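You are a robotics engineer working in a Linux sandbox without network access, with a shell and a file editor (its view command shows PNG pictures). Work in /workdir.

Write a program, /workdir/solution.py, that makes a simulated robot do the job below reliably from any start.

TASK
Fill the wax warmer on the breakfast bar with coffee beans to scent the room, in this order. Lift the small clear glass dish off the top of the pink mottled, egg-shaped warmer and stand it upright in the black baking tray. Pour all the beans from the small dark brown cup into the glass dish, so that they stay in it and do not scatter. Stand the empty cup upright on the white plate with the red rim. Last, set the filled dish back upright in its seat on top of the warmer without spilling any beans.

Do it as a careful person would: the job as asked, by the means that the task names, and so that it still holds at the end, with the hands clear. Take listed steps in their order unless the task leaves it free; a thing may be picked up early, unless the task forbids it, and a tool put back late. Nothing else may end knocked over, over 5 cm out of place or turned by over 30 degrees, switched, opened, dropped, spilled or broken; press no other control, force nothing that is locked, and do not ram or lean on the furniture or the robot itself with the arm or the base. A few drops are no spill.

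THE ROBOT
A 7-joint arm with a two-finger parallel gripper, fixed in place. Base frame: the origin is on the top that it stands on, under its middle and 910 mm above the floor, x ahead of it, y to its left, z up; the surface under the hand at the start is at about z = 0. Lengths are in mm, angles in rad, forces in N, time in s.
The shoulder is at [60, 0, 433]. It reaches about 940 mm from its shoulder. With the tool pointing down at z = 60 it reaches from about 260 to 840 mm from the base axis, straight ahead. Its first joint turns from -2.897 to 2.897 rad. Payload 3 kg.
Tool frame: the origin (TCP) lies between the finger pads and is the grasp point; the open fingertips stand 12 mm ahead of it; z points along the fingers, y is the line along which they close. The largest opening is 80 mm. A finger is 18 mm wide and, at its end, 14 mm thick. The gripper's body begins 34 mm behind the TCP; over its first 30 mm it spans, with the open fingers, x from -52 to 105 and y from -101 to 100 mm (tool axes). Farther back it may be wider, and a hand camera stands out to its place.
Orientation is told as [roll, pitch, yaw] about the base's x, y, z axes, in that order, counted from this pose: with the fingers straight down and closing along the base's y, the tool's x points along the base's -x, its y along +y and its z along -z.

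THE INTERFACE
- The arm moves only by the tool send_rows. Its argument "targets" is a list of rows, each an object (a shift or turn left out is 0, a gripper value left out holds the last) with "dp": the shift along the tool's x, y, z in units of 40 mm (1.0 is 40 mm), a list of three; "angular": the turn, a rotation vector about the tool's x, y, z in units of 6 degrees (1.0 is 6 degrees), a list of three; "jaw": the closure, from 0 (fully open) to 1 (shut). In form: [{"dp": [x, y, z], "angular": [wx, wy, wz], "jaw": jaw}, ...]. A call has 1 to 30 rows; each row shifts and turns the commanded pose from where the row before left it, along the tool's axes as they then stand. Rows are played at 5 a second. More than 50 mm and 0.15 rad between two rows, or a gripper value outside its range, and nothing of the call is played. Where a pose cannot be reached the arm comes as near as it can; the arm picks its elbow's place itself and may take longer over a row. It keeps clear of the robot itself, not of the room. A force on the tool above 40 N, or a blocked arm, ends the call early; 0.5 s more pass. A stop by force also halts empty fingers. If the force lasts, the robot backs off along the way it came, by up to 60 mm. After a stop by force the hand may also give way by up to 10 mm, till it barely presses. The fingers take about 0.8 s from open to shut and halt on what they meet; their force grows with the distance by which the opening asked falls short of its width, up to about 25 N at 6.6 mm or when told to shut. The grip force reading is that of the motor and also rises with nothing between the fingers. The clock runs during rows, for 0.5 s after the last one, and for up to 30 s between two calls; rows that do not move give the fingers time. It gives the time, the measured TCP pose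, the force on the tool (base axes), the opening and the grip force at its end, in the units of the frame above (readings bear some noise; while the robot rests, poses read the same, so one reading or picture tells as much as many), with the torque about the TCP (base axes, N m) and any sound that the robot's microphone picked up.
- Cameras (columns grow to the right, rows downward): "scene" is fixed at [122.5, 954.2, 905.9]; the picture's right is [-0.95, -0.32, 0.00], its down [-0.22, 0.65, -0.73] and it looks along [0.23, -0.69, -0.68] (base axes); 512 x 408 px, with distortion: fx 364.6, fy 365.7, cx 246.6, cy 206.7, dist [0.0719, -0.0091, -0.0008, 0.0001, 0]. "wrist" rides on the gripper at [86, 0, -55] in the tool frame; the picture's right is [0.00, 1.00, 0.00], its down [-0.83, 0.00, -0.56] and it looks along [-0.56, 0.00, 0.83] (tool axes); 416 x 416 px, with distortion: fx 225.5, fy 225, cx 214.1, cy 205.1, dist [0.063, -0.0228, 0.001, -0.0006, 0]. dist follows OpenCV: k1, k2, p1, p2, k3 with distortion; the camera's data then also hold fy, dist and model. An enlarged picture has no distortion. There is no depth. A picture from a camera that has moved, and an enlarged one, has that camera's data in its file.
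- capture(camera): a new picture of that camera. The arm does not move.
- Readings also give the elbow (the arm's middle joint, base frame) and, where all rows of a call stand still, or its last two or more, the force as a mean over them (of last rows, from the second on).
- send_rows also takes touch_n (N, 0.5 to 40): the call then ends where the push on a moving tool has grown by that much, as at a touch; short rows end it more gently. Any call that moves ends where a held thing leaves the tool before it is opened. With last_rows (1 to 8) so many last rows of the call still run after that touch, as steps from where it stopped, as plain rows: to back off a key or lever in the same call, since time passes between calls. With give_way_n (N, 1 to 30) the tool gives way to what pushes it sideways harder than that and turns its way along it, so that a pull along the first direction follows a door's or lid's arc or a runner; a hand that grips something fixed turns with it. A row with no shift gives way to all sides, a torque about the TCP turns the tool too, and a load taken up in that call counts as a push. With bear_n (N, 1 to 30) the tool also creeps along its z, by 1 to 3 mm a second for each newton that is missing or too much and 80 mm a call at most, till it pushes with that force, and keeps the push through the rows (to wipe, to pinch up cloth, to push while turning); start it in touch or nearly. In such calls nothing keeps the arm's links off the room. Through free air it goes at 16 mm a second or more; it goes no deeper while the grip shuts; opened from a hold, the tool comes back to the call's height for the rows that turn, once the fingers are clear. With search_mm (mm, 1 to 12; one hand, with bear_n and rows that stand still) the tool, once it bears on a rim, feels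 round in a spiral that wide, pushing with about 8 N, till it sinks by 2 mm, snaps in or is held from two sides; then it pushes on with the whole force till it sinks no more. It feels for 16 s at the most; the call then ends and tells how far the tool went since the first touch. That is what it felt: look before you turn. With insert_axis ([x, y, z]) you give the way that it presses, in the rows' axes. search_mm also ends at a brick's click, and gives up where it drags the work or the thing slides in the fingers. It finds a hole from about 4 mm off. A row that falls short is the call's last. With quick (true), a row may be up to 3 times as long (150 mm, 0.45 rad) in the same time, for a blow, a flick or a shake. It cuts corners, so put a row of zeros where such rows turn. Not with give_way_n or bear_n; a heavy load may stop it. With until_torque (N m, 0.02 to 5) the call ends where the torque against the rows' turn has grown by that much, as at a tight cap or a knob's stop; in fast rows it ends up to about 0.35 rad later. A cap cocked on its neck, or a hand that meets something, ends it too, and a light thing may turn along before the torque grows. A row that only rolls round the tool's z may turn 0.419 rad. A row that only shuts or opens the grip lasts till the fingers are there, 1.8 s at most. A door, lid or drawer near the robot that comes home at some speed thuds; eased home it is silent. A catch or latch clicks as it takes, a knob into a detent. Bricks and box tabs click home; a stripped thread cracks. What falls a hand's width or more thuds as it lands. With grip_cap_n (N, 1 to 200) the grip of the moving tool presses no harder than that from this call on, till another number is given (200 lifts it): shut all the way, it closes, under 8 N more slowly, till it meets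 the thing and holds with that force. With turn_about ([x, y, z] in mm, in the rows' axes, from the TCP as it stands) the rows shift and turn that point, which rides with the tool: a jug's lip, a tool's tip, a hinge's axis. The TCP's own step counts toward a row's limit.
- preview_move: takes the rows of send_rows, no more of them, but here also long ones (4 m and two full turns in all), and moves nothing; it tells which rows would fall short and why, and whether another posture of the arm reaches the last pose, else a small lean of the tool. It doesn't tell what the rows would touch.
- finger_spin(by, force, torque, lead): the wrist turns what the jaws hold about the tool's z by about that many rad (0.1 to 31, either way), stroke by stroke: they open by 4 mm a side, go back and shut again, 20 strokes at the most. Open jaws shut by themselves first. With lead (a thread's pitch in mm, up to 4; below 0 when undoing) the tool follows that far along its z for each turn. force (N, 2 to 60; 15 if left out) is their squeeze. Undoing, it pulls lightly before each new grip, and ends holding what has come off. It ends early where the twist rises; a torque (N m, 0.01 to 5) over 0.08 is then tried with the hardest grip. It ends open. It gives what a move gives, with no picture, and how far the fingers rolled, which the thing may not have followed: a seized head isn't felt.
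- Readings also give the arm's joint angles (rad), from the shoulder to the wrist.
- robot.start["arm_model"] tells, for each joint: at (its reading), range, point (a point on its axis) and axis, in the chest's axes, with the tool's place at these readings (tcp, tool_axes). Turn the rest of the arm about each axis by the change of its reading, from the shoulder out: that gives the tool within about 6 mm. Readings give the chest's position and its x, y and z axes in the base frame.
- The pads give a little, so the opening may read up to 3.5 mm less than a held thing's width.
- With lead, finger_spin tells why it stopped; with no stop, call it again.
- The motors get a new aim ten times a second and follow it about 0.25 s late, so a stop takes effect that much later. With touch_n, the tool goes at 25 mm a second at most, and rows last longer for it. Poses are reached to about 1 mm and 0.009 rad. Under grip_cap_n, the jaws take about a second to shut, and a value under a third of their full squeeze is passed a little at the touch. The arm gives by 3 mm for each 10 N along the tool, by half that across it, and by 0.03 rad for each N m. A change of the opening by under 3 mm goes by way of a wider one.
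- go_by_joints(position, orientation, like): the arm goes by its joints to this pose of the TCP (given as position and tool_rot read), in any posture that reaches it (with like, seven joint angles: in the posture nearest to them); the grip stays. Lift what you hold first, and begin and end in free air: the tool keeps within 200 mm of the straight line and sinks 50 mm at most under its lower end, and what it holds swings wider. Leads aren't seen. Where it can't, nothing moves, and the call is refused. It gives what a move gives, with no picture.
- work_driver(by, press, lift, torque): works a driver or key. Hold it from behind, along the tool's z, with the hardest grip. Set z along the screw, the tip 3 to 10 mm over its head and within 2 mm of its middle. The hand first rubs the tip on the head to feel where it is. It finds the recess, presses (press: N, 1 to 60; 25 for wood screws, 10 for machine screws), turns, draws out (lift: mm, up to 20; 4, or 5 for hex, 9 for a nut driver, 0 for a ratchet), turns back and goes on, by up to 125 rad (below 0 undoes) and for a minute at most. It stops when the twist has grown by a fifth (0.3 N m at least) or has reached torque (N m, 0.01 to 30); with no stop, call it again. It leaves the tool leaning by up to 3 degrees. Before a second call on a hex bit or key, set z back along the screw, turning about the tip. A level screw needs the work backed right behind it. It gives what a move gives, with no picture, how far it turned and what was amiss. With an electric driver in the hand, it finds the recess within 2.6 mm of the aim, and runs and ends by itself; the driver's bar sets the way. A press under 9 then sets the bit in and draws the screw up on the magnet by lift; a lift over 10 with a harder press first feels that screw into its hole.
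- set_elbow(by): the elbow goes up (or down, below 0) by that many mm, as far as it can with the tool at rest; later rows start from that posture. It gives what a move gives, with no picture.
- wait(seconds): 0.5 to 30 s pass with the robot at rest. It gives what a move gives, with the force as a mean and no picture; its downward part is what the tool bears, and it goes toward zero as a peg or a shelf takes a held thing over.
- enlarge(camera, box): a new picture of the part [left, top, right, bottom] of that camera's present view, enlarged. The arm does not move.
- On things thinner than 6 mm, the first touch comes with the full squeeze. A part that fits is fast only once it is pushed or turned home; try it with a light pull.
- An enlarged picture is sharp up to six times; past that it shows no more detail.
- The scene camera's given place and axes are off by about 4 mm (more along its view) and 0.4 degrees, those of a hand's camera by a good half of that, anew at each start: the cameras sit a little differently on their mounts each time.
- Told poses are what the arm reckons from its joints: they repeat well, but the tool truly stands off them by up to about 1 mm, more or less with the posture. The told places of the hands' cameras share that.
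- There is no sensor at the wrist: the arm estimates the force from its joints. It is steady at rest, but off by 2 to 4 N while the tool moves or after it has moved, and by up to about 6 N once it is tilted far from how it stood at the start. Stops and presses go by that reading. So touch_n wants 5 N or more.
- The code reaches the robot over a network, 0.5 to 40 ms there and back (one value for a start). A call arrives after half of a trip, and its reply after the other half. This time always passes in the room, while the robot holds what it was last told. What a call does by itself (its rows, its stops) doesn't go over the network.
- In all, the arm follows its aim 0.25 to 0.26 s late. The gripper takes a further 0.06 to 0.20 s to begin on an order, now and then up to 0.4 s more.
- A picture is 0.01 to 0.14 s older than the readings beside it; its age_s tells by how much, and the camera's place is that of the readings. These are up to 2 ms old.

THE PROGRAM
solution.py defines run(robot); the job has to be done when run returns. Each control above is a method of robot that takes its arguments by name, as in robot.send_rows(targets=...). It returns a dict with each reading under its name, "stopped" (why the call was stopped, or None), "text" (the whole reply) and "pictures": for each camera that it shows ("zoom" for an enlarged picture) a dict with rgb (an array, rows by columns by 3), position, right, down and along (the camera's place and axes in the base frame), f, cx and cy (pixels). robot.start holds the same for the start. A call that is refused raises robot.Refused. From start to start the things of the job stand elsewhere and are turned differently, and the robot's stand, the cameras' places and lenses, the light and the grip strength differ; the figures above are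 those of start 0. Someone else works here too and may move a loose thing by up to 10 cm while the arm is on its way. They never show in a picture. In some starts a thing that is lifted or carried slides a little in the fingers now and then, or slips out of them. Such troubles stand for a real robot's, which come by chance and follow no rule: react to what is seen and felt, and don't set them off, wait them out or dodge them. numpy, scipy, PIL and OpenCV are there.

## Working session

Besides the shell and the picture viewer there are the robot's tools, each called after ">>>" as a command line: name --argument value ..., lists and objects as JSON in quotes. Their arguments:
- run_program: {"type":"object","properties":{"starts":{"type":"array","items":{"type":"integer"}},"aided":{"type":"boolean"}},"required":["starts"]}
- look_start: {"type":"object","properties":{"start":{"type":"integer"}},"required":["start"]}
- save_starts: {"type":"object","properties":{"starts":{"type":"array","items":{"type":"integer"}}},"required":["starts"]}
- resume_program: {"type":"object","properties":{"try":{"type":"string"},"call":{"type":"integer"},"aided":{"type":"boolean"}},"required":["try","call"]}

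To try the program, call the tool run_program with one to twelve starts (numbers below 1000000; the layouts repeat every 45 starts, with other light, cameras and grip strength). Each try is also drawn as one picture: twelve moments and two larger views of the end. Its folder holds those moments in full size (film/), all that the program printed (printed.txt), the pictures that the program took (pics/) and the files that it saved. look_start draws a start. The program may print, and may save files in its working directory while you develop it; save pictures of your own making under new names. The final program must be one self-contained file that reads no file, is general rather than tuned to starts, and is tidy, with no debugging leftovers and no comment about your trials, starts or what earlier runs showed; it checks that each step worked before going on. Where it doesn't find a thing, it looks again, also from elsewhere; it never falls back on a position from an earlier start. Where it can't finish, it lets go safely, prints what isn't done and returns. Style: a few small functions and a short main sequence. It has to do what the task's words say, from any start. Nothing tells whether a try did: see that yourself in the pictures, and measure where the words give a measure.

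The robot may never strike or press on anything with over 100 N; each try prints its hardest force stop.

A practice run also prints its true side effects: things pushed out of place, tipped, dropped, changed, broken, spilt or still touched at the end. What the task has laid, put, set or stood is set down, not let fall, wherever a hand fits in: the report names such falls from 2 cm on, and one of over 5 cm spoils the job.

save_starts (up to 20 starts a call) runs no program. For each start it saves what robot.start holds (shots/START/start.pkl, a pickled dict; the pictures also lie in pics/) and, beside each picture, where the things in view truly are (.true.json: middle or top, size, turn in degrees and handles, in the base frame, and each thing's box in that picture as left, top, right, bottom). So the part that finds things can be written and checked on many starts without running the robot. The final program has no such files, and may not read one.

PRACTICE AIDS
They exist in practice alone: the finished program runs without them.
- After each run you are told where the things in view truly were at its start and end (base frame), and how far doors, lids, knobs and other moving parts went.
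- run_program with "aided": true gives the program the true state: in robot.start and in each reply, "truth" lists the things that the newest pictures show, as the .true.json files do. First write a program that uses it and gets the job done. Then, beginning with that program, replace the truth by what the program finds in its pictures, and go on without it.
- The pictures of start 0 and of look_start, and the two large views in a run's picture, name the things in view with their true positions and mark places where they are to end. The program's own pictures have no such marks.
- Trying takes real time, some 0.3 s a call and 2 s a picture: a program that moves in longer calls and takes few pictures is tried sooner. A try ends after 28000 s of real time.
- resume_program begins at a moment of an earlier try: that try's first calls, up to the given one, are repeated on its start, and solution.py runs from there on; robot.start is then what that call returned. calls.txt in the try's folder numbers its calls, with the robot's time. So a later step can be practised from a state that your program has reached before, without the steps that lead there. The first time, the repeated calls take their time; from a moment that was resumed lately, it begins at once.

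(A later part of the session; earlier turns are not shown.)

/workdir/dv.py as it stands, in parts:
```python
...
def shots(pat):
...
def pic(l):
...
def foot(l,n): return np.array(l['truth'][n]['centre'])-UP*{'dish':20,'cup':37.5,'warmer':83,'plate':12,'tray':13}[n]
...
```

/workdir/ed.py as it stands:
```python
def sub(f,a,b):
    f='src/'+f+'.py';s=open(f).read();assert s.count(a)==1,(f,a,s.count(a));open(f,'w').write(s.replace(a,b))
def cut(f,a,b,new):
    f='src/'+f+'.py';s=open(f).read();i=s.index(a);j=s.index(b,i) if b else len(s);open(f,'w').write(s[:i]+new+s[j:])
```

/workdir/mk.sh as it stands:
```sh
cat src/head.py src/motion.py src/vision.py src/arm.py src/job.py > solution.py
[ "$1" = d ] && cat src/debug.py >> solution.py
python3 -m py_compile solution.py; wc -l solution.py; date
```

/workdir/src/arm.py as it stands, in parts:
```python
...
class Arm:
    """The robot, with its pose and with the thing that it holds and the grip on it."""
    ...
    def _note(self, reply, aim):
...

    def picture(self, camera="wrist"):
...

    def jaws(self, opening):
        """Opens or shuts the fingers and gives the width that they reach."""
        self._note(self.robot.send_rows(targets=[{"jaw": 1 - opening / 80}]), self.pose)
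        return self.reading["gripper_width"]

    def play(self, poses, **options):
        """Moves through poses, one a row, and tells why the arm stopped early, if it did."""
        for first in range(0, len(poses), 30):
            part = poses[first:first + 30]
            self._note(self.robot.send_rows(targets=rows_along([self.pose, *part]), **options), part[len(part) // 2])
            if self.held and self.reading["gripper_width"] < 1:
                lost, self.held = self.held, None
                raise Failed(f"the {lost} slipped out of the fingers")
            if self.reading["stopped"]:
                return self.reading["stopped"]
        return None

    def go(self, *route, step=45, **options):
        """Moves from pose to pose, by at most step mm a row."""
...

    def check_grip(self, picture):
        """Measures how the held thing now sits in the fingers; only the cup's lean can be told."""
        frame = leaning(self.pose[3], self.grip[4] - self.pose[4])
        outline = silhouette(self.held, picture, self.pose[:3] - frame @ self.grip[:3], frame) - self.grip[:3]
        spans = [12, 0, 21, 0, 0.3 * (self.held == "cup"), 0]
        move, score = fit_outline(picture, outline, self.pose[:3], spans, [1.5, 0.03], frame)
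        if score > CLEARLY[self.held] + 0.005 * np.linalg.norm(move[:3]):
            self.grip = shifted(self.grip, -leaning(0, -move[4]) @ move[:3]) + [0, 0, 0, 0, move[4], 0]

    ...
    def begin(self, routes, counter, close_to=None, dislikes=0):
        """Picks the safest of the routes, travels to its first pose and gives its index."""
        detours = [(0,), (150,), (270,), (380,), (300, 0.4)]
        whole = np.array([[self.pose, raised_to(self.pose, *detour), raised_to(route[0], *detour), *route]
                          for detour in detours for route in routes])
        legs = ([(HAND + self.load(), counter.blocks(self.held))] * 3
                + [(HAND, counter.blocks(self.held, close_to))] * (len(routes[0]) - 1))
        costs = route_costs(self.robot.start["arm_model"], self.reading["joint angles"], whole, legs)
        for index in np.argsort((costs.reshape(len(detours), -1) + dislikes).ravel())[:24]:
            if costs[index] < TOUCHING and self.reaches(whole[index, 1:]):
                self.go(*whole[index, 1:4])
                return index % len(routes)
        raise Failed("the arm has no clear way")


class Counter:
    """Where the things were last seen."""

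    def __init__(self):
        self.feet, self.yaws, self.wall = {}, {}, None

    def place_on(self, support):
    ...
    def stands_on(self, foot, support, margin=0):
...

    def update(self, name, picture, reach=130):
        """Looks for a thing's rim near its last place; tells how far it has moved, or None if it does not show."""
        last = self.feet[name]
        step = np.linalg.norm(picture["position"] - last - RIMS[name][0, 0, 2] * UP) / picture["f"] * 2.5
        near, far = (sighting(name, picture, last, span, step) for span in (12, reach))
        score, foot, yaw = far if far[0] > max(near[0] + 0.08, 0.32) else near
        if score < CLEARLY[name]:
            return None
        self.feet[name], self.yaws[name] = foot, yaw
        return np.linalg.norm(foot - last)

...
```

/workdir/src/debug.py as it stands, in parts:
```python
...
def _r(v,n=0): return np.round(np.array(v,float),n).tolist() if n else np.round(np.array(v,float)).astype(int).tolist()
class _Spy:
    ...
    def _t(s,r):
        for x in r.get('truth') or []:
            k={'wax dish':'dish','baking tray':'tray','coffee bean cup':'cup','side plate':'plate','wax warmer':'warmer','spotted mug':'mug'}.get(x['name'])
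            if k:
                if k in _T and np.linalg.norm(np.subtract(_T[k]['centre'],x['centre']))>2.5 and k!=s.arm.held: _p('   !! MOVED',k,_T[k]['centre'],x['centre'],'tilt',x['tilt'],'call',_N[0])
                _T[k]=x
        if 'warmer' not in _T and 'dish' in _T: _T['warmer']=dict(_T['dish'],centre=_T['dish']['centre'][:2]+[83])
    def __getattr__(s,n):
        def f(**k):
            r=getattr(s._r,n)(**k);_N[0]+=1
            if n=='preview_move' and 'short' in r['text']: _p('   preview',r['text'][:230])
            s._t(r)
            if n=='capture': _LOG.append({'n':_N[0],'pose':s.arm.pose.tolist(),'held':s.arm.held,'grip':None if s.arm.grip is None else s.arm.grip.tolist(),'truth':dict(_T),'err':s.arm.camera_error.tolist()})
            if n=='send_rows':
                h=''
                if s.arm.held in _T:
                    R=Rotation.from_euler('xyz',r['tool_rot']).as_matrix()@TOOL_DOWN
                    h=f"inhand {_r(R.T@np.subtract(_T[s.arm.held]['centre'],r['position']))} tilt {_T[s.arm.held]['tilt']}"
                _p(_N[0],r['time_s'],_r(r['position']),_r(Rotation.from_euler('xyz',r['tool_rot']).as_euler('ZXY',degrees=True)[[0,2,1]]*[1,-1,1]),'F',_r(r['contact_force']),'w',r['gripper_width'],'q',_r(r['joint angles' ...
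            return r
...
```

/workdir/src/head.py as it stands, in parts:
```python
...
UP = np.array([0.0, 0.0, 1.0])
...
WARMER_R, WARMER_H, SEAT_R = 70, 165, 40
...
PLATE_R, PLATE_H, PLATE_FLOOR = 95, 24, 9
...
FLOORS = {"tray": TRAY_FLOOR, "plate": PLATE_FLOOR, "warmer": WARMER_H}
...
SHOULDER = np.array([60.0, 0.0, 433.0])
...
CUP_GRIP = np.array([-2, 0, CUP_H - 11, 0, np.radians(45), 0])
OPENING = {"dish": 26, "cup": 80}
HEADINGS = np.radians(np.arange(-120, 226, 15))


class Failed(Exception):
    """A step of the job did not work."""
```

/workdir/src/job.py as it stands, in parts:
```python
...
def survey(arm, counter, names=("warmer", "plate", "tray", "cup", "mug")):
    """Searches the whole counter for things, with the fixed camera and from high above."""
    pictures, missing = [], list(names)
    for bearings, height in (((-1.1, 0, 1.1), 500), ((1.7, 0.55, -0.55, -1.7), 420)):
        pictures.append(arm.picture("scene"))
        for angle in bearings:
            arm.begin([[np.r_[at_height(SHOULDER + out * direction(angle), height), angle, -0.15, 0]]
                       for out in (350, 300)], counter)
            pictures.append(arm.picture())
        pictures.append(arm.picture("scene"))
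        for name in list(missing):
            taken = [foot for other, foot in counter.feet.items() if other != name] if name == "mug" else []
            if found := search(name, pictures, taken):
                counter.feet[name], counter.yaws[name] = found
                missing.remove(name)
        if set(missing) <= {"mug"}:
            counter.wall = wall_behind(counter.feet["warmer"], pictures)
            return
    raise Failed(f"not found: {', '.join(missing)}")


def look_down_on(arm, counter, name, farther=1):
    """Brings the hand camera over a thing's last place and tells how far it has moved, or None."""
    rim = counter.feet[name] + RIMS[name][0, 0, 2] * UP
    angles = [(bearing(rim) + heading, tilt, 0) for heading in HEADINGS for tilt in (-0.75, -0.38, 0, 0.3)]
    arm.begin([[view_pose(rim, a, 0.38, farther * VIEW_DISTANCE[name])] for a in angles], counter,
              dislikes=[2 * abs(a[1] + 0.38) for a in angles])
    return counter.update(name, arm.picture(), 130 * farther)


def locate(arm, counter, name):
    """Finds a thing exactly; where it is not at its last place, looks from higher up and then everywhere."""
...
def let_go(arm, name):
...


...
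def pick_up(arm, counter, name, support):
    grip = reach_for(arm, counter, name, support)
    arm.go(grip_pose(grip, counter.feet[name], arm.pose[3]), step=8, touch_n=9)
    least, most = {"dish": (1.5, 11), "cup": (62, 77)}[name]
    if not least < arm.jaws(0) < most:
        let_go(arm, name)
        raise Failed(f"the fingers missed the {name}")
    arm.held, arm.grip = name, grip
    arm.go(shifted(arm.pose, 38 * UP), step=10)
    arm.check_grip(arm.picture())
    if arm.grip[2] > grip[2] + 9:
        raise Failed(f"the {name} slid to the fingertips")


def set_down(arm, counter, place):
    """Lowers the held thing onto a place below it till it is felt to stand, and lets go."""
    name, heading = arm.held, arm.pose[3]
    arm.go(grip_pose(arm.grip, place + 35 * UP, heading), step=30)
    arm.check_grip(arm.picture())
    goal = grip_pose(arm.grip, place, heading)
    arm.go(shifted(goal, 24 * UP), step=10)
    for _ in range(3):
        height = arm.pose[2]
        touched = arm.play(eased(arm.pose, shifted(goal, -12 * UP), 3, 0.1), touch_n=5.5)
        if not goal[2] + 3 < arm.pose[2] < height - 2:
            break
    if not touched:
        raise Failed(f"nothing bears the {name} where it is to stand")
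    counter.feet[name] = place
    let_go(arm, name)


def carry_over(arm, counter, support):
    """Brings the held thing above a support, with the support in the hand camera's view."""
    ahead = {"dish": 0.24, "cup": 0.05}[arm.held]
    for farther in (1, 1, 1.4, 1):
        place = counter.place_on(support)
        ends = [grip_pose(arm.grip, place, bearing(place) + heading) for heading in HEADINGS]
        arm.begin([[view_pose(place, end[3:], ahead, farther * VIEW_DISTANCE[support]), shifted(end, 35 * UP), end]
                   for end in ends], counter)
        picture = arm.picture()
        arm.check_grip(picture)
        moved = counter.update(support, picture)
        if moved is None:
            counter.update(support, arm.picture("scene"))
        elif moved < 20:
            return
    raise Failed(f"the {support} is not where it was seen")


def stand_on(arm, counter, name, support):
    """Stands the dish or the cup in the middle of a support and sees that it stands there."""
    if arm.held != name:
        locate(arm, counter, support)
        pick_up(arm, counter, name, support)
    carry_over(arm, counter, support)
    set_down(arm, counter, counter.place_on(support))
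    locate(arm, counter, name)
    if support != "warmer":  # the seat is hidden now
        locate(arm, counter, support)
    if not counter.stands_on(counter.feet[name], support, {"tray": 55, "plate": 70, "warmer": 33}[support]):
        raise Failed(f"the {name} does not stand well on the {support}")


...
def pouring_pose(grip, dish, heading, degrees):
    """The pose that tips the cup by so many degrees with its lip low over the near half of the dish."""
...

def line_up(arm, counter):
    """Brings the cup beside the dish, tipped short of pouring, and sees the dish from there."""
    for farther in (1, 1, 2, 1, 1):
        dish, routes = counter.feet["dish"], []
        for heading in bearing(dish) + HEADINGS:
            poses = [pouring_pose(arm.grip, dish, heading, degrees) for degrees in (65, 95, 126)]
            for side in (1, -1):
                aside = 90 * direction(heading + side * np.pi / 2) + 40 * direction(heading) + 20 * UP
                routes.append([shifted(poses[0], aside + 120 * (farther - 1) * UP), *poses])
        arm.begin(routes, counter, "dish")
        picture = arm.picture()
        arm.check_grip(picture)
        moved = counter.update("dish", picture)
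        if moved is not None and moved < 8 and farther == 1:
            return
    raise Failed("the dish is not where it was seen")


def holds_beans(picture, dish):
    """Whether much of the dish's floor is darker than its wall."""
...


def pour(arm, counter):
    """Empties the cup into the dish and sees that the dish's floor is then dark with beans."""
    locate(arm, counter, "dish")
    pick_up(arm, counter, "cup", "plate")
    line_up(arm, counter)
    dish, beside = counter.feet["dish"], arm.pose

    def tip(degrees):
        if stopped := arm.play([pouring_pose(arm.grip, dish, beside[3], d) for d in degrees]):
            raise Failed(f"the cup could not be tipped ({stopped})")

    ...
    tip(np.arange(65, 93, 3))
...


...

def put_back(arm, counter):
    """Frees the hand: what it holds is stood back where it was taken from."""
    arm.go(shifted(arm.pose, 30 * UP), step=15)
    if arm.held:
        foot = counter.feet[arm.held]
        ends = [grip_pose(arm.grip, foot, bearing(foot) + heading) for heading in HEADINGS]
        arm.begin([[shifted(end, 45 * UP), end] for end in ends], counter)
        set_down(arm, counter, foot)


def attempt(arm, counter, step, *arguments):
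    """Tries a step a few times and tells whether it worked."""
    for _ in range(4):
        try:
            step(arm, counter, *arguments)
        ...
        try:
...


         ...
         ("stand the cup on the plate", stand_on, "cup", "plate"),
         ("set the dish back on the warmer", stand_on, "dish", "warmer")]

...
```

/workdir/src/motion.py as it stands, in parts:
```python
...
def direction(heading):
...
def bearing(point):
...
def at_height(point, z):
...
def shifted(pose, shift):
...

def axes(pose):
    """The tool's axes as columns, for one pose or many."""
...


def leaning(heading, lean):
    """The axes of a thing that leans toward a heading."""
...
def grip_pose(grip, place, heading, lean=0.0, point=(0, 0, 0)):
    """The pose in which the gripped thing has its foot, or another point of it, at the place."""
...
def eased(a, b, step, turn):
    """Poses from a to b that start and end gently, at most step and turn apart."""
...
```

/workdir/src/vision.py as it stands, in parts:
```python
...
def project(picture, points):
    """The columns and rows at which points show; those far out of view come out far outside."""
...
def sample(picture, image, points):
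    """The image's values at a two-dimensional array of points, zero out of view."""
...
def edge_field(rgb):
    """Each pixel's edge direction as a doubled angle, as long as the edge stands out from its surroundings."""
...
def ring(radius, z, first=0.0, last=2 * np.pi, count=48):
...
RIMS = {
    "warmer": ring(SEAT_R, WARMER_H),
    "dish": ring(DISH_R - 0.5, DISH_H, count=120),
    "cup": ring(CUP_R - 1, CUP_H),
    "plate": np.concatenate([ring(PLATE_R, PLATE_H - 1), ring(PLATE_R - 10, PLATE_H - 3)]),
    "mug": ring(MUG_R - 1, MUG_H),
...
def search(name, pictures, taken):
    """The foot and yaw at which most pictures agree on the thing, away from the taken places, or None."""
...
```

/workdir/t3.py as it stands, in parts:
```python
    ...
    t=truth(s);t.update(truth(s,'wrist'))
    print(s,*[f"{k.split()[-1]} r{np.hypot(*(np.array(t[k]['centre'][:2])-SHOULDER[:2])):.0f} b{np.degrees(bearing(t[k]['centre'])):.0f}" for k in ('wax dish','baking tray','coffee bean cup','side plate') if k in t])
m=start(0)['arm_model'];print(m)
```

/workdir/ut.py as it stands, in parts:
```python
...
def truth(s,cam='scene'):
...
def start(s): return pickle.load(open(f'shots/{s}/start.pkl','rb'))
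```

View /workdir/v/a.png

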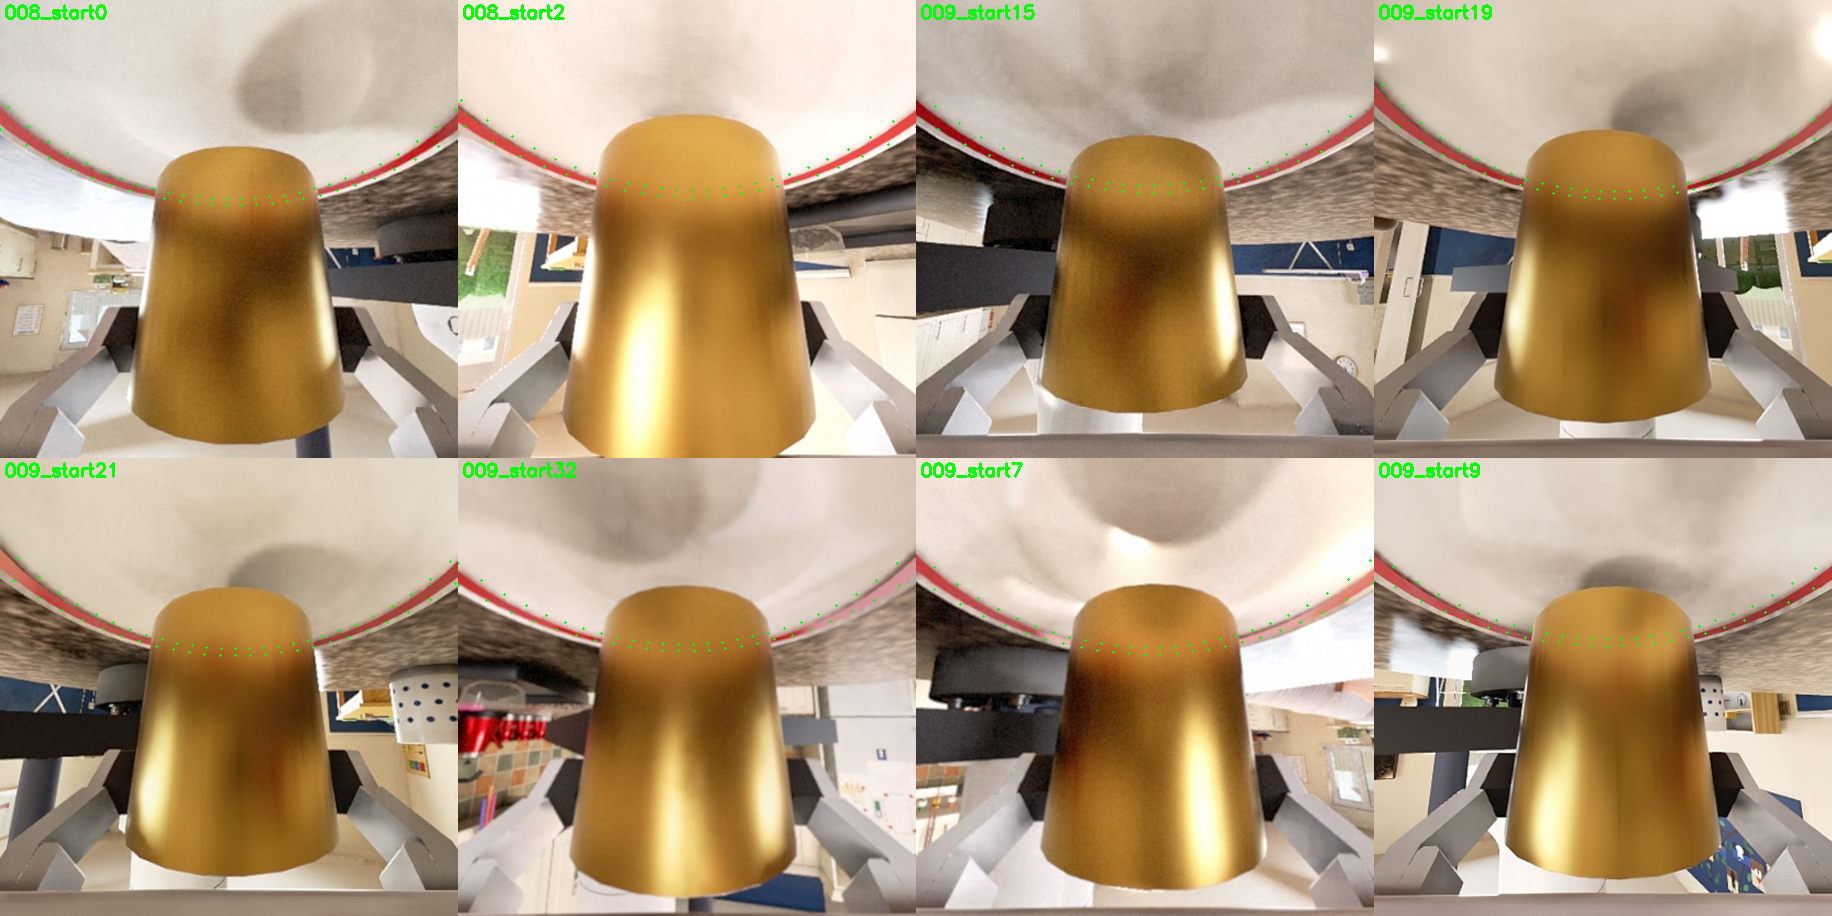

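```bash
cd /workdir && cat > t1.py <<'E'
from dv import *
import re
np.set_printoptions(linewidth=220,suppress=True,precision=0)
rs=np.arange(80,99);zs=np.arange(18,29);S=0;n=0
for l in shots('00[89]_*'):
    txt=open(f"runs/{l['run']}/dbg.txt").read()
    if f"@update plate pic {l['n']} " in txt and l['held']:
        p=pic(l);f=foot(l,'plate');F=edge_field(p['rgb'])
        E=np.array([ring(r,z).reshape(-1,3)+f for z in zs for r in rs]);u,v=project(p,E);a=2*np.arctan2(v[:,1::2]-v[:,::2],u[:,1::2]-u[:,::2]);g=sample(p,F,(E[:,::2]+E[:,1::2])/2)
        S=S+(g[...,0]*np.cos(a)+g[...,1]*np.sin(a)).mean(1).reshape(len(zs),-1);n+=1
print(np.r_[0,rs]*1.);print(np.c_[zs,S/n*100]);print(truth(0)['side plate'])
E
python3 t1.py
```

```text
[ 0. 80. 81. 82. 83. 84. 85. 86. 87. 88. 89. 90. 91. 92. 93. 94. 95. 96. 97. 98.]
[[18.  6.  8. 11. 16. 20. 24. 28. 31. 34. 36. 37. 37. 38. 38. 38. 37. 35. 33. 30.]
 [19.  7.  8. 12. 17. 24. 29. 33. 35. 38. 39. 39. 38. 38. 38. 38. 37. 35. 32. 29.]
 [20.  7.  9. 13. 20. 27. 34. 37. 39. 40. 40. 39. 38. 38. 38. 37. 36. 34. 31. 29.]
 [21.  8. 11. 16. 23. 31. 38. 41. 42. 42. 41. 40. 38. 37. 37. 36. 35. 34. 31. 28.]
 [22.  9. 13. 19. 26. 35. 42. 44. 44. 42. 41. 39. 38. 36. 35. 35. 35. 34. 31. 28.]
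 [23. 11. 16. 23. 30. 38. 44. 46. 45. 42. 41. 39. 36. 34. 34. 34. 35. 35. 32. 28.]
 [24. 14. 19. 26. 33. 40. 45. 47. 45. 42. 40. 37. 34. 33. 33. 34. 36. 36. 32. 27.]
 [25. 17. 21. 28. 36. 42. 45. 47. 45. 41. 38. 35. 33. 32. 33. 36. 37. 36. 32. 26.]
 [26. 20. 24. 30. 37. 42. 45. 46. 44. 41. 36. 33. 31. 32. 34. 37. 38. 36. 31. 24.]
 [27. 22. 26. 31. 37. 42. 44. 44. 42. 39. 36. 33. 32. 33. 36. 38. 38. 35. 29. 21.]
 [28. 25. 28. 32. 36. 40. 42. 42. 41. 39. 36. 33. 32. 34. 37. 39. 38. 33. 26. 18.]]
{'name': 'side plate', 'centre': [135.0, 401.0, 12.0], 'size': [190.0, 190.0, 24.0], 'yaw': 77.0, 'tilt': 0, 'foot_top_z': [0.0, 24.0], 'box': [272, 284, 344, 349]}
```

```bash
cd /workdir && cat > solution.py <<'E'
import numpy as np
def run(robot):
    def show(r): print(r['time_s'],r['position'],r['tool_rot'],np.round(r['joint angles'],2),r['elbow'],r['stopped'],r['text'][:200].replace('\n',' | '))
    show(robot.start)
    for by in (300,300):
        try: show(robot.set_elbow(by=by))
        except robot.Refused as e: print('refused',e)
    try:
        show(robot.set_elbow(by=-100))
        show(robot.go_by_joints(position=[420,0,450],orientation=[0,0,0],like=[0,-.4,0,2.3,0,1.3,0]))
    except robot.Refused as e: print('refused',e)
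E
```

```text
(no output)
```

>>> resume_program --try "009_start9" --call 102

```text
start 9: the program ran to its end; ended at 189 s after 4 calls; force stops 0; side effects: none; picture: runs/010_start9/film.png
truly, at the start (base frame, mm): wax dish middle [260.0, -820.0, 185.0], turned 180.0 degrees; baking tray middle [352.0, -406.0, 13.0], turned 140.0 degrees; coffee bean cup middle [-4.0, -510.0, 38.0], turned 172.0 degrees; side plate middle [273.0, -2.0, 12.0], turned 113.0 degrees
truly, at the end (base frame, mm): wax dish middle [299.0, -384.0, 24.0], turned 163.0 degrees; baking tray middle [352.0, -406.0, 13.0], turned 140.0 degrees; coffee bean cup middle [274.0, -4.0, 47.0], turned -17.0 degrees; side plate middle [273.0, -2.0, 12.0], turned 113.0 degrees
truly, parts that move: odds and ends drawer slides from 0 (shut) to 220 (open) mm: 0 at the start, 0 to 0 on the way, 0 at the end
180.6 [385.5, 60.2, 203.8] [0.0, 0.753, 0.497] [-1.5  -0.99  1.84  2.38  0.65  1.44 -0.84] [119.9, 281.0, 589.1] None taken
182.4 [386.4, 59.8, 204.1] [0.0, 0.751, 0.496] [-2.17 -0.32  2.45  2.43  0.02  1.2  -0.28] [192.0, 101.9, 714.1] None time_s: 182.4 | position: [386.4, 59.8, 204.1] | tool_rot: [0.0, 0.751, 0.496] | contact_force: [-0.5, -0.4, 2.5] | wrist_torque: [0.41, -0.38, 0.36] | gripper_width: 80.0 | grip_force: 0.1 | joint angles: [-2.166,
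183.7 [386.6, 59.8, 204.3] [-0.002, 0.751, 0.496] [-2.56 -0.26  2.83  2.43 -0.1   1.2  -0.18] [204.2, 65.0, 719.0] None time_s: 183.7 | position: [386.6, 59.8, 204.3] | tool_rot: [-0.002, 0.751, 0.496] | contact_force: [-1.4, -1.9, 1.8] | wrist_torque: [0.44, -0.33, 0.22] | gripper_width: 80.0 | grip_force: 0.1 | joint angles: [-2.5
185.9 [386.0, 60.8, 203.9] [0.003, 0.75, 0.499] [-1.55 -0.84  1.88  2.4   0.55  1.36 -0.74] [133.0, 255.0, 623.9] None time_s: 185.9 | position: [386.0, 60.8, 203.9] | tool_rot: [0.003, 0.75, 0.499] | contact_force: [-0.9, -1.8, 1.2] | wrist_torque: [0.27, -0.2, 0.22] | gripper_width: 80.0 | grip_force: 0.1 | joint angles: [-1.55, 
189.2 [420.0, 0.1, 450.0] [-0.005, -0.001, 0.003] [-0.29 -0.63  0.26  2.6   0.16  1.16 -0.14] [-50.1, 54.9, 736.0] None time_s: 189.2 | position: [420.0, 0.1, 450.0] | tool_rot: [-0.005, -0.001, 0.003] | contact_force: [-1.4, 1.2, 0.4] | wrist_torque: [0.04, 0.1, 0.07] | gripper_width: 80.0 | grip_force: 0.0 | joint angles: [-0.288,
```

```bash
cd /workdir && python3 - <<'E'
from ed import *
sub('vision','ring(PLATE_R, PLATE_H - 1), ring(PLATE_R - 10, PLATE_H - 3)','ring(PLATE_R, PLATE_H), ring(PLATE_R - 9, PLATE_H)')
sub('motion','def axes(pose):','''def high_pose(angle, out, height, tilt=0.0):
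    """A pose high over the counter that faces away from the robot."""
    return np.r_[at_height(SHOULDER + out * direction(angle), height), angle, tilt, 0]


def axes(pose):''')
sub('arm','''            if self.held and self.reading["gripper_width"] < 1:
                lost, self.held = self.held, None
                raise Failed(f"the {lost} slipped out of the fingers")
''','''            if self.held and not self.grips(self.held):
                raise Failed(f"the {self.held} slipped out of the fingers")
''')
sub('arm','''        """Opens or shuts the fingers and gives the width that they reach."""
        self._note(self.robot.send_rows(targets=[{"jaw": 1 - opening / 80}]), self.pose)
        return self.reading["gripper_width"]
''','''        self._note(self.robot.send_rows(targets=[{"jaw": 1 - opening / 80}]), self.pose)

    def grips(self, name):
        least, most = GRIPPED_WIDTH[name]
        return least < self.reading["gripper_width"] < most
''')
sub('head','OPENING = {"dish": 26, "cup": 80}\n','OPENING = {"dish": 26, "cup": 80}\nGRIPPED_WIDTH = {"dish": (1, 11), "cup": (50, 77)}\n')
sub('arm','''        raise Failed("the arm has no clear way")
''','''        raise Failed("the arm has no clear way")

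    def unwind(self, counter):
        """Lifts the empty hand well clear and brings the joints back to their plain posture."""
        ends = [high_pose(bearing(self.pose) + aside, 340, 420) for aside in (0, 0.5, -0.5)]
        end = ends[self.begin([[np.r_[end[:3], self.pose[3], 0, 0], end] for end in ends], counter)]
        plain = [end[3], *self.robot.start["joint angles"][1:]]
        self._note(self.robot.go_by_joints(position=end[:3].tolist(), orientation=[0, 0, end[3]], like=plain), end)
''')
sub('arm','''    def update(self''','''    def landing(self, point):
        """Where a thing above the point comes to stand."""
        return at_height(point, max(floor * self.stands_on(point, support) for support, floor in FLOORS.items()))

    def update(self''')
sub('arm','''        self.feet[name], self.yaws[name] = foot, yaw
        return np.linalg.norm(foot - last)''','''        self.feet[name], self.yaws[name] = foot if name in FLOORS else self.landing(foot), yaw
        return np.linalg.norm(self.feet[name] - last)''')
sub('job','''            arm.begin([[np.r_[at_height(SHOULDER + out * direction(angle), height), angle, -0.15, 0]]
                       for out in (350, 300)], counter)''','''            arm.begin([[high_pose(angle, out, height, -0.15)] for out in (350, 300)], counter)''')
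sub('job','''    rim = counter.feet[name] + RIMS''','''    if abs(arm.reading["joint angles"][2]) > 0.7:  # the elbow has swung far aside
        arm.unwind(counter)
    rim = counter.feet[name] + RIMS''')
cut('job','    least, most = {"dish"','def carry_over','''    arm.jaws(0)
    if not arm.grips(name):
        let_go(arm, name)
        raise Failed(f"the fingers missed the {name}")
    arm.held, arm.grip = name, grip
    arm.go(shifted(arm.pose, 38 * UP), step=10)
    arm.check_grip()
    if arm.grip[2] > grip[2] + 10:
        raise Failed(f"the {name} slid to the fingertips")


def set_down(arm, counter, place):
    """Lowers the held thing onto a place below it till it is felt to stand, and lets go."""
    name, heading, on_seat = arm.held, arm.pose[3], place[2] == WARMER_H
    arm.go(grip_pose(arm.grip, place + 35 * UP, heading), step=30)
    if not on_seat:  # seen through the glass, the seat's edges pass for the dish's
        arm.check_grip()
    goal = grip_pose(arm.grip, place, heading)
    arm.go(shifted(goal, 24 * UP), step=10)
    for _ in range(3):
        height = arm.pose[2]
        touched = arm.play(eased(arm.pose, shifted(goal, -12 * UP), 3, 0.1), touch_n=5.5)
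        if not goal[2] + 4 < arm.pose[2] < height - 2:
            break
    if not touched or (arm.pose[2] > goal[2] + 10 and not on_seat):
        raise Failed(f"the {name} finds no level footing")
    counter.feet[name] = place
    let_go(arm, name)


''')
sub('arm','def check_grip(self, picture):','def check_grip(self):')
sub('arm','''        frame = leaning(self.pose[3], self.grip[4] - self.pose[4])
''','''        picture, frame = self.picture(), leaning(self.pose[3], self.grip[4] - self.pose[4])
''')
sub('job','''        picture = arm.picture()
        arm.check_grip(picture)
        moved = counter.update(support, picture)
''','''        moved = counter.update(support, arm.picture())
''')
cut('job','def line_up','def holds_beans','''def line_up(arm, counter):
    """Brings the cup beside the dish, tipped short of pouring, and sees the dish from there."""
    blind_side = 0
    for _ in range(5):
        dish, routes = counter.feet["dish"], []
        choices = [(heading, side) for heading in bearing(dish) + HEADINGS for side in {1, -1} - {blind_side}]
        for heading, side in choices:
            poses = [pouring_pose(arm.grip, dish, heading, degrees) for degrees in (65, 95, 126)]
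            routes.append([shifted(poses[0], leaning(heading, 0) @ (40, 95 * side, 20)), *poses])
        _, side = choices[arm.begin(routes, counter, "dish")]
        arm.check_grip()
        moved = counter.update("dish", arm.picture())
        if moved is not None and moved < 8:
            return
        blind_side = side if moved is None else 0
    raise Failed("the dish is not where it was seen")


''')
sub('job','''    arm.check_grip(arm.picture())
    tip(np.r_''','''    arm.check_grip()
    tip(np.r_''')
sub('job','''            raise Failed(f"the cup could not be tipped''','''            arm.go(shifted(pouring_pose(arm.grip, dish, beside[3], 65), 20 * UP))
            raise Failed(f"the cup could not be tipped''')
sub('job','''    locate(arm, counter, "dish")
    pick_up(arm''','''    locate(arm, counter, "dish")
    if not counter.stands_on(counter.feet["dish"], "tray", 35):
        stand_on(arm, counter, "dish", "tray")
    pick_up(arm''')
sub('job','''    if arm.held != name:
        locate(arm, counter, support)
        pick_up(arm, counter, name, support)
''','''    locate(arm, counter, support)
    pick_up(arm, counter, name, support)
''')
cut('job','def put_back','def attempt','''def put_back(arm, counter):
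    """Frees the hand: what it holds is stood back where it was taken from, and what it lost is noted."""
    if arm.held and not arm.grips(arm.held):
        counter.feet[arm.held] = counter.landing(arm.pose[:3] - leaning(arm.pose[3], 0) @ arm.grip[:3])
        let_go(arm, arm.held)
    arm.go(shifted(arm.pose, 30 * UP), step=15)
    if arm.held:
        foot = counter.feet[arm.held]
        ends = [grip_pose(arm.grip, foot, bearing(foot) + heading) for heading in HEADINGS]
        arm.begin([[shifted(end, 45 * UP), end] for end in ends], counter)
        set_down(arm, counter, foot)


''')
sub('job','''         ("set the dish back on the warmer", stand_on, "dish", "warmer")]''','''         ("set the dish back on the warmer", stand_on, "dish", "warmer"),
         ("draw the hand clear", Arm.unwind)]''')
sub('debug',"if n=='send_rows':","if n in('send_rows','go_by_joints'):")
sub('debug',"h,(r['stopped']","h,'JOINTS'*(n!='send_rows'),(r['stopped']")
sub('debug',"'call',_N[0])","'call',_N[0],'hand was',_r(s.arm.pose[:3]),'now',r.get('position'))")
E
cat > rep.sh <<'E'
# compact report of a run
for d in runs/$1*; do echo "== $d"; python3 - $d <<'P'
import sys,re,numpy as np
for l in open(sys.argv[1]+'/dbg.txt'):
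    l=l.strip();m=re.search(r'err (\[.*?\])',l);e=np.abs(eval(m.group(1))).max() if m else 0
    big=False
    if '!!' in l:
        a,b=re.findall(r'\[.*?\]',l)[:2];big=np.linalg.norm(np.subtract(eval(a),eval(b)))>7
    if big or (5.5<e<150) or 'None' in l or 'False' in l or 'preview' in l or 'heard' in l or 'sound' in l or (l.startswith('cost') and float(l.split()[1])>2.5) or ('stopped' in l and 'as much as was asked' not in l) or l.startswith('cpu'): print('  ',l[:230])
P
done
E
sh mk.sh d
```

```text
809 solution.py
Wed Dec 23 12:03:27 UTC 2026
```

>>> run_program --starts '[9,21,2,22,28,33,17,26,40,41,30,35]' --aided true

```text
start 9: the program ran to its end; ended at 385 s after 229 calls; force stops 0; side effects: bean cup is still touched; picture: runs/011_start9/film.png
truly, at the start (base frame, mm): wax dish middle [260.0, -820.0, 185.0], turned 180.0 degrees; baking tray middle [352.0, -406.0, 13.0], turned 140.0 degrees; coffee bean cup middle [-4.0, -510.0, 38.0], turned 172.0 degrees; side plate middle [273.0, -2.0, 12.0], turned 113.0 degrees
truly, at the end (base frame, mm): wax dish middle [353.0, -405.0, 24.0], turned 178.0 degrees; baking tray middle [352.0, -406.0, 13.0], turned 140.0 degrees; coffee bean cup middle [-196.0, -526.0, 23.0], turned 94.0 degrees; side plate middle [273.0, -2.0, 12.0], turned 113.0 degrees; spotted mug middle [-38.0, -250.0, 46.0], turned 180.0 degrees
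truly, parts that move: odds and ends drawer slides from 0 (shut) to 220 (open) mm: 0 at the start, 0 to 0 on the way, 0 at the end; wax warmer button slides from 0 (shut) to 3 (open) mm: -0 at the start, -0 to -0 on the way, -0 at the end
Trouble: it found no way there; nothing moved.
Trouble: the arm has no clear way.
Trouble in freeing the hand: the cup finds no level footing.
Trouble: it found no way there; nothing moved.
Trouble in freeing the hand: the cup finds no level footing.
Trouble: it found no way there; nothing moved.
Trouble in freeing the hand: the cup finds no level footing.
Trouble: it found no way there; nothing moved.
Trouble in freeing the hand: the cup finds no level footing.
Not done: stand the cup on the plate; set the dish back on the warmer; draw the hand clear.

start 21: the program ran to its end; ended at 338 s after 215 calls; force stops 0; side effects: none; picture: runs/011_start21/film.png
truly, at the start (base frame, mm): wax dish middle [834.0, -467.0, 185.0], turned -135.0 degrees; baking tray middle [648.0, -237.0, 13.0], turned -13.0 degrees; coffee bean cup middle [388.0, -471.0, 38.0], turned -179.0 degrees; side plate middle [302.0, 67.0, 12.0], turned 97.0 degrees
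truly, at the end (base frame, mm): wax dish middle [834.0, -466.0, 185.0], turned -173.0 degrees; baking tray middle [648.0, -237.0, 13.0], turned -13.0 degrees; coffee bean cup middle [304.0, 67.0, 47.0], turned -63.0 degrees; side plate middle [302.0, 67.0, 12.0], turned 97.0 degrees
truly, parts that move: odds and ends drawer slides from 0 (shut) to 220 (open) mm: 0 at the start, 0 to 0 on the way, 0 at the end; wax warmer button slides from 0 (shut) to 3 (open) mm: -0 at the start, -0 to -0 on the way, -0 at the end; glazed cupboard door turns from 0 (shut) to 100 (open) degrees: 0 at the start, 0 to 0 on the way, 0 at the end
Trouble: the cup slipped out of the fingers.
Done: the filled dish sits on the warmer and the empty cup stands on the plate.

start 2: the program ran to its end; ended at 248 s after 161 calls; force stops 0; side effects: none; picture: runs/011_start2/film.png
truly, at the start (base frame, mm): wax dish middle [190.0, 370.0, 185.0], turned 0.0 degrees; baking tray middle [307.0, -20.0, 13.0], turned 173.0 degrees; coffee bean cup middle [537.0, 124.0, 38.0], turned -162.0 degrees; side plate middle [197.0, -329.0, 12.0], turned -71.0 degrees; glazed cupboard door middle [178.0, 549.0, 697.0], turned to 0.0 degrees (shut 0.0, open 100.0)
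truly, at the end (base frame, mm): wax dish middle [310.0, -17.0, 24.0], turned 33.0 degrees; baking tray middle [307.0, -20.0, 13.0], turned 173.0 degrees; coffee bean cup middle [199.0, -326.0, 47.0], turned -62.0 degrees; side plate middle [197.0, -329.0, 12.0], turned -71.0 degrees; spotted mug middle [488.0, -200.0, 46.0], turned 0.0 degrees
truly, parts that move: glazed cupboard door turns from 0 (shut) to 100 (open) degrees: 0 at the start, 0 to 0 on the way, 0 at the end; wax warmer button slides from 0 (shut) to 3 (open) mm: -0 at the start, -0 to -0 on the way, -0 at the end; odds and ends drawer slides from 0 (shut) to 220 (open) mm: 0 at the start, 0 to 0 on the way, 0 at the end
Trouble: the cup is not to be seen standing upright.
Trouble: the arm has no clear way.
Trouble: the arm has no clear way.
Trouble: the arm has no clear way.
Not done: stand the cup on the plate; set the dish back on the warmer; draw the hand clear.

start 22: the program ran to its end; ended at 429 s after 299 calls; force stops 0; side effects: bean cup tipped; bean cup is still touched; picture: runs/011_start22/film.png
truly, at the start (base frame, mm): wax dish middle [679.0, 410.0, 185.0], turned -45.0 degrees; baking tray middle [332.0, 157.0, 13.0], turned -49.0 degrees; coffee bean cup middle [726.0, -76.0, 38.0], turned -24.0 degrees; side plate middle [142.0, -192.0, 12.0], turned -30.0 degrees
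truly, at the end (base frame, mm): wax dish middle [344.0, 165.0, 24.0], turned -8.0 degrees; baking tray middle [332.0, 157.0, 13.0], turned -49.0 degrees; coffee bean cup middle [43.0, -828.0, 351.0], turned -41.0 degrees; side plate middle [142.0, -192.0, 12.0], turned -30.0 degrees
truly, parts that move: wax warmer button slides from 0 (shut) to 3 (open) mm: -0 at the start, -0 to -0 on the way, -0 at the end; odds and ends drawer slides from 0 (shut) to 220 (open) mm: 0 at the start, 0 to 0 on the way, 0 at the end
Trouble: the cup is not to be seen standing upright.
Trouble in freeing the hand: the arm has no clear way.
Trouble: the cup is not to be seen standing upright.
Trouble in freeing the hand: the cup finds no level footing.
Trouble: the cup is not to be seen standing upright.
Trouble in freeing the hand: the cup finds no level footing.
Trouble: the cup is not to be seen standing upright.
Trouble in freeing the hand: the arm has no clear way.
Not done: stand the cup on the plate; set the dish back on the warmer; draw the hand clear.

start 28: the program ran to its end; ended at 459 s after 278 calls; force stops 0; side effects: bean cup tipped; bean cup is still touched; picture: runs/011_start28/film.png
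truly, at the start (base frame, mm): wax dish middle [920.0, 260.0, 185.0], turned -90.0 degrees; baking tray middle [559.0, 291.0, 13.0], turned 63.0 degrees; coffee bean cup middle [464.0, 11.0, 38.0], turned -105.0 degrees; side plate middle [263.0, 260.0, 12.0], turned 84.0 degrees
truly, at the end (base frame, mm): wax dish middle [557.0, 291.0, 24.0], turned -128.0 degrees; baking tray middle [559.0, 291.0, 13.0], turned 63.0 degrees; coffee bean cup middle [379.0, 97.0, 171.0], turned 127.0 degrees; side plate middle [263.0, 260.0, 12.0], turned 84.0 degrees; spotted mug middle [350.0, -38.0, 46.0], turned -90.0 degrees
truly, parts that move: odds and ends drawer slides from 0 (shut) to 220 (open) mm: 0 at the start, 0 to 0 on the way, 0 at the end; wax warmer button slides from 0 (shut) to 3 (open) mm: -0 at the start, -0 to -0 on the way, -0 at the end
Trouble: not found: cup.
Trouble in freeing the hand: the arm has no clear way.
Trouble: not found: cup.
Trouble in freeing the hand: the arm has no clear way.
Trouble: the cup is not to be seen standing upright.
Trouble in freeing the hand: the arm has no clear way.
Trouble: the cup is not to be seen standing upright.
Trouble in freeing the hand: the arm has no clear way.
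Not done: stand the cup on the plate; set the dish back on the warmer; draw the hand clear.

start 33: the program ran to its end; ended at 419 s after 246 calls; force stops 4, the hardest at 70 N; side effects: none; picture: runs/011_start33/film.png
truly, at the start (base frame, mm): wax dish middle [679.0, 410.0, 185.0], turned -45.0 degrees; baking tray middle [240.0, 252.0, 13.0], turned -162.0 degrees; coffee bean cup middle [571.0, 4.0, 38.0], turned 30.0 degrees; side plate middle [222.0, -192.0, 12.0], turned 117.0 degrees
truly, at the end (base frame, mm): wax dish middle [187.0, 227.0, 24.0], turned 26.0 degrees; baking tray middle [240.0, 252.0, 13.0], turned -162.0 degrees; coffee bean cup middle [609.0, -50.0, 38.0], turned -99.0 degrees; side plate middle [222.0, -192.0, 12.0], turned 117.0 degrees; spotted mug middle [487.0, -203.0, 46.0], turned -45.0 degrees; wax warmer middle [679.0, 410.0, 83.0], turned -45.0 degrees
truly, parts that move: wax warmer button slides from 0 (shut) to 3 (open) mm: -0 at the start, -0 to -0 on the way, -0 at the end; odds and ends drawer slides from 0 (shut) to 220 (open) mm: 0 at the start, 0 to 0 on the way, 0 at the end
Trouble: the hand did not get through (stopped in row 7: the force on the tool passed its limit at 70 N (the readings are from after the stop); the commanded pose is now the measured one).
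Trouble: the hand did not get through (stopped in row 6: the force on the tool passed its limit at 40 N (the readings are from after the stop); the commanded pose is now the measured one).
Trouble: the hand did not get through (stopped in row 6: the force on the tool passed its limit at 45 N (the readings are from after the stop); the commanded pose is now the measured one).
Trouble: the hand did not get through (stopped in row 7: the force on the tool passed its limit at 56 N (the readings are from after the stop); the commanded pose is now the measured one).
Not done: pour the beans into the dish; stand the cup on the plate; set the dish back on the warmer; draw the hand clear.

start 17: the program ran to its end; ended at 296 s after 203 calls; force stops 0; side effects: bean cup tipped; bean cup is still touched; picture: runs/011_start17/film.png
truly, at the start (base frame, mm): wax dish middle [190.0, 670.0, 185.0], turned 0.0 degrees; baking tray middle [166.0, 380.0, 13.0], turned -4.0 degrees; coffee bean cup middle [566.0, 534.0, 38.0], turned -99.0 degrees; side plate middle [299.0, -94.0, 12.0], turned 29.0 degrees; glazed cupboard door middle [178.0, 849.0, 697.0], turned to 0.0 degrees (shut 0.0, open 100.0)
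truly, at the end (base frame, mm): wax dish middle [106.0, 400.0, 24.0], turned 35.0 degrees; baking tray middle [166.0, 380.0, 13.0], turned -4.0 degrees; coffee bean cup middle [83.0, 327.0, 433.0], turned -83.0 degrees; side plate middle [299.0, -94.0, 12.0], turned 29.0 degrees
truly, parts that move: glazed cupboard door turns from 0 (shut) to 100 (open) degrees: 0 at the start, 0 to 0 on the way, 0 at the end; wax warmer button slides from 0 (shut) to 3 (open) mm: -0 at the start, -0 to -0 on the way, -0 at the end; odds and ends drawer slides from 0 (shut) to 220 (open) mm: 0 at the start, 0 to 0 on the way, 0 at the end
Trouble: it found no way there; nothing moved.
Trouble in freeing the hand: the arm has no clear way.
Trouble: it found no way there; nothing moved.
Trouble in freeing the hand: the arm has no clear way.
Trouble: it found no way there; nothing moved.
Trouble in freeing the hand: the arm has no clear way.
Trouble: it found no way there; nothing moved.
Trouble in freeing the hand: the arm has no clear way.
Not done: stand the cup on the plate; set the dish back on the warmer; draw the hand clear.

start 26: the program ran to its end; ended at 639 s after 361 calls; force stops 0; side effects: none; picture: runs/011_start26/film.png
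truly, at the start (base frame, mm): wax dish middle [260.0, -820.0, 185.0], turned 180.0 degrees; baking tray middle [476.0, -393.0, 13.0], turned -79.0 degrees; coffee bean cup middle [27.0, -522.0, 38.0], turned 132.0 degrees; side plate middle [266.0, -25.0, 12.0], turned -47.0 degrees
truly, at the end (base frame, mm): wax dish middle [261.0, -821.0, 185.0], turned 126.0 degrees; baking tray middle [476.0, -393.0, 13.0], turned -79.0 degrees; coffee bean cup middle [266.0, -24.0, 47.0], turned -102.0 degrees; side plate middle [266.0, -25.0, 12.0], turned -47.0 degrees
truly, parts that move: odds and ends drawer slides from 0 (shut) to 220 (open) mm: 0 at the start, 0 to 0 on the way, 0 at the end; wax warmer button slides from 0 (shut) to 3 (open) mm: -0 at the start, -0 to -0 on the way, -0 at the end; glazed cupboard door turns from 0 (shut) to 100 (open) degrees: 0 at the start, 0 to 0 on the way, 0 at the end
Trouble: it found no way there; nothing moved.
Trouble: not found: cup.
Trouble: the arm has no clear way.
Trouble: it found no way there; nothing moved.
Trouble: it found no way there; nothing moved.
Done: the filled dish sits on the warmer and the empty cup stands on the plate.

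start 40: the program ran to its end; ended at 333 s after 210 calls; force stops 0; side effects: none; picture: runs/011_start40/film.png
truly, at the start (base frame, mm): wax dish middle [749.0, 552.0, 185.0], turned -45.0 degrees; baking tray middle [420.0, 407.0, 13.0], turned 156.0 degrees; coffee bean cup middle [752.0, 285.0, 38.0], turned 26.0 degrees; side plate middle [274.0, 67.0, 12.0], turned -143.0 degrees
truly, at the end (base frame, mm): wax dish middle [745.0, 551.0, 185.0], turned -73.0 degrees; baking tray middle [420.0, 407.0, 13.0], turned 156.0 degrees; coffee bean cup middle [274.0, 68.0, 47.0], turned 141.0 degrees; side plate middle [274.0, 67.0, 12.0], turned -143.0 degrees
truly, parts that move: wax warmer button slides from 0 (shut) to 3 (open) mm: -0 at the start, -0 to -0 on the way, -0 at the end; odds and ends drawer slides from 0 (shut) to 220 (open) mm: 0 at the start, 0 to 0 on the way, 0 at the end
Trouble: the cup is not to be seen standing upright.
Done: the filled dish sits on the warmer and the empty cup stands on the plate.

start 41: the program ran to its end; ended at 286 s after 204 calls; force stops 0; side effects: bean cup tipped; picture: runs/011_start41/film.png
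truly, at the start (base frame, mm): wax dish middle [622.0, -467.0, 185.0], turned -135.0 degrees; baking tray middle [434.0, -228.0, 13.0], turned -114.0 degrees; coffee bean cup middle [231.0, -525.0, 38.0], turned 154.0 degrees; side plate middle [271.0, 128.0, 12.0], turned 118.0 degrees
truly, at the end (base frame, mm): wax dish middle [433.0, -229.0, 24.0], turned -84.0 degrees; baking tray middle [434.0, -228.0, 13.0], turned -114.0 degrees; side plate middle [271.0, 128.0, 12.0], turned 118.0 degrees; wax warmer middle [622.0, -467.0, 83.0], turned -135.0 degrees; odds and ends drawer middle [827.0, -657.0, 64.0], slid to 0.0 (shut 0.0, open 220.0); wax warmer cord middle [751.0, -781.0, 7.0]; tumbler middle [965.0, -557.0, 216.0], turned -116.0 degrees
truly, parts that move: odds and ends drawer slides from 0 (shut) to 220 (open) mm: 0 at the start, 0 to 0 on the way, 0 at the end; wax warmer button slides from 0 (shut) to 3 (open) mm: -0 at the start, -0 to -0 on the way, -0 at the end
Trouble: the cup slipped out of the fingers.
Trouble: the cup slipped out of the fingers.
Trouble: the arm has no clear way.
Trouble: the arm has no clear way.
Trouble: the arm has no clear way.
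Not done: stand the cup on the plate; set the dish back on the warmer; draw the hand clear.

start 30: the program ran to its end; ended at 188 s after 119 calls; force stops 0; side effects: bean cup tipped; bean cup is still touched; picture: runs/011_start30/film.png
truly, at the start (base frame, mm): wax dish middle [260.0, -820.0, 185.0], turned 180.0 degrees; baking tray middle [361.0, -484.0, 13.0], turned -81.0 degrees; coffee bean cup middle [-8.0, -669.0, 38.0], turned -117.0 degrees; side plate middle [431.0, -177.0, 12.0], turned 15.0 degrees
truly, at the end (base frame, mm): wax dish middle [360.0, -486.0, 24.0], turned 142.0 degrees; baking tray middle [361.0, -484.0, 13.0], turned -81.0 degrees; coffee bean cup middle [143.0, -847.0, 252.0], turned 37.0 degrees; side plate middle [431.0, -177.0, 12.0], turned 15.0 degrees; wax warmer middle [260.0, -820.0, 83.0], turned 180.0 degrees; odds and ends drawer middle [270.0, -1099.0, 64.0], slid to 0.0 (shut 0.0, open 220.0); wax warmer cord middle [128.0, -1133.0, 7.0]
truly, parts that move: odds and ends drawer slides from 0 (shut) to 220 (open) mm: 0 at the start, 0 to 0 on the way, 0 at the end; wax warmer button slides from 0 (shut) to 3 (open) mm: -0 at the start, -0 to -0 on the way, -0 at the end
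Trouble: it found no way there; nothing moved.
Trouble: the arm has no clear way.
Trouble in freeing the hand: the arm has no clear way.
Trouble: the arm has no clear way.
Trouble in freeing the hand: the arm has no clear way.
Trouble: the arm has no clear way.
Trouble in freeing the hand: the arm has no clear way.
Trouble: the arm has no clear way.
Trouble in freeing the hand: the arm has no clear way.
Not done: stand the cup on the plate; set the dish back on the warmer; draw the hand clear.

start 35: the program ran to its end; ended at 396 s after 256 calls; force stops 0; side effects: bean cup is still touched; picture: runs/011_start35/film.png
truly, at the start (base frame, mm): wax dish middle [820.0, 260.0, 185.0], turned -90.0 degrees; baking tray middle [395.0, 473.0, 13.0], turned -96.0 degrees; coffee bean cup middle [397.0, 4.0, 38.0], turned -65.0 degrees; side plate middle [66.0, 389.0, 12.0], turned 145.0 degrees
truly, at the end (base frame, mm): wax dish middle [398.0, 470.0, 24.0], turned -43.0 degrees; baking tray middle [395.0, 473.0, 13.0], turned -96.0 degrees; coffee bean cup middle [260.0, -220.0, 24.0], turned 154.0 degrees; side plate middle [66.0, 389.0, 12.0], turned 145.0 degrees; spotted mug middle [250.0, -38.0, 46.0], turned -90.0 degrees
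truly, parts that move: wax warmer button slides from 0 (shut) to 3 (open) mm: -0 at the start, -0 to -0 on the way, -0 at the end; odds and ends drawer slides from 0 (shut) to 220 (open) mm: 0 at the start, 0 to 0 on the way, 0 at the end
Trouble: the cup is not to be seen standing upright.
Trouble in freeing the hand: the cup finds no level footing.
Trouble: it found no way there; nothing moved.
Trouble in freeing the hand: the cup finds no level footing.
Trouble: it found no way there; nothing moved.
Trouble in freeing the hand: the cup finds no level footing.
Trouble: it found no way there; nothing moved.
Trouble in freeing the hand: the cup finds no level footing.
Not done: stand the cup on the plate; set the dish back on the warmer; draw the hand clear.
```

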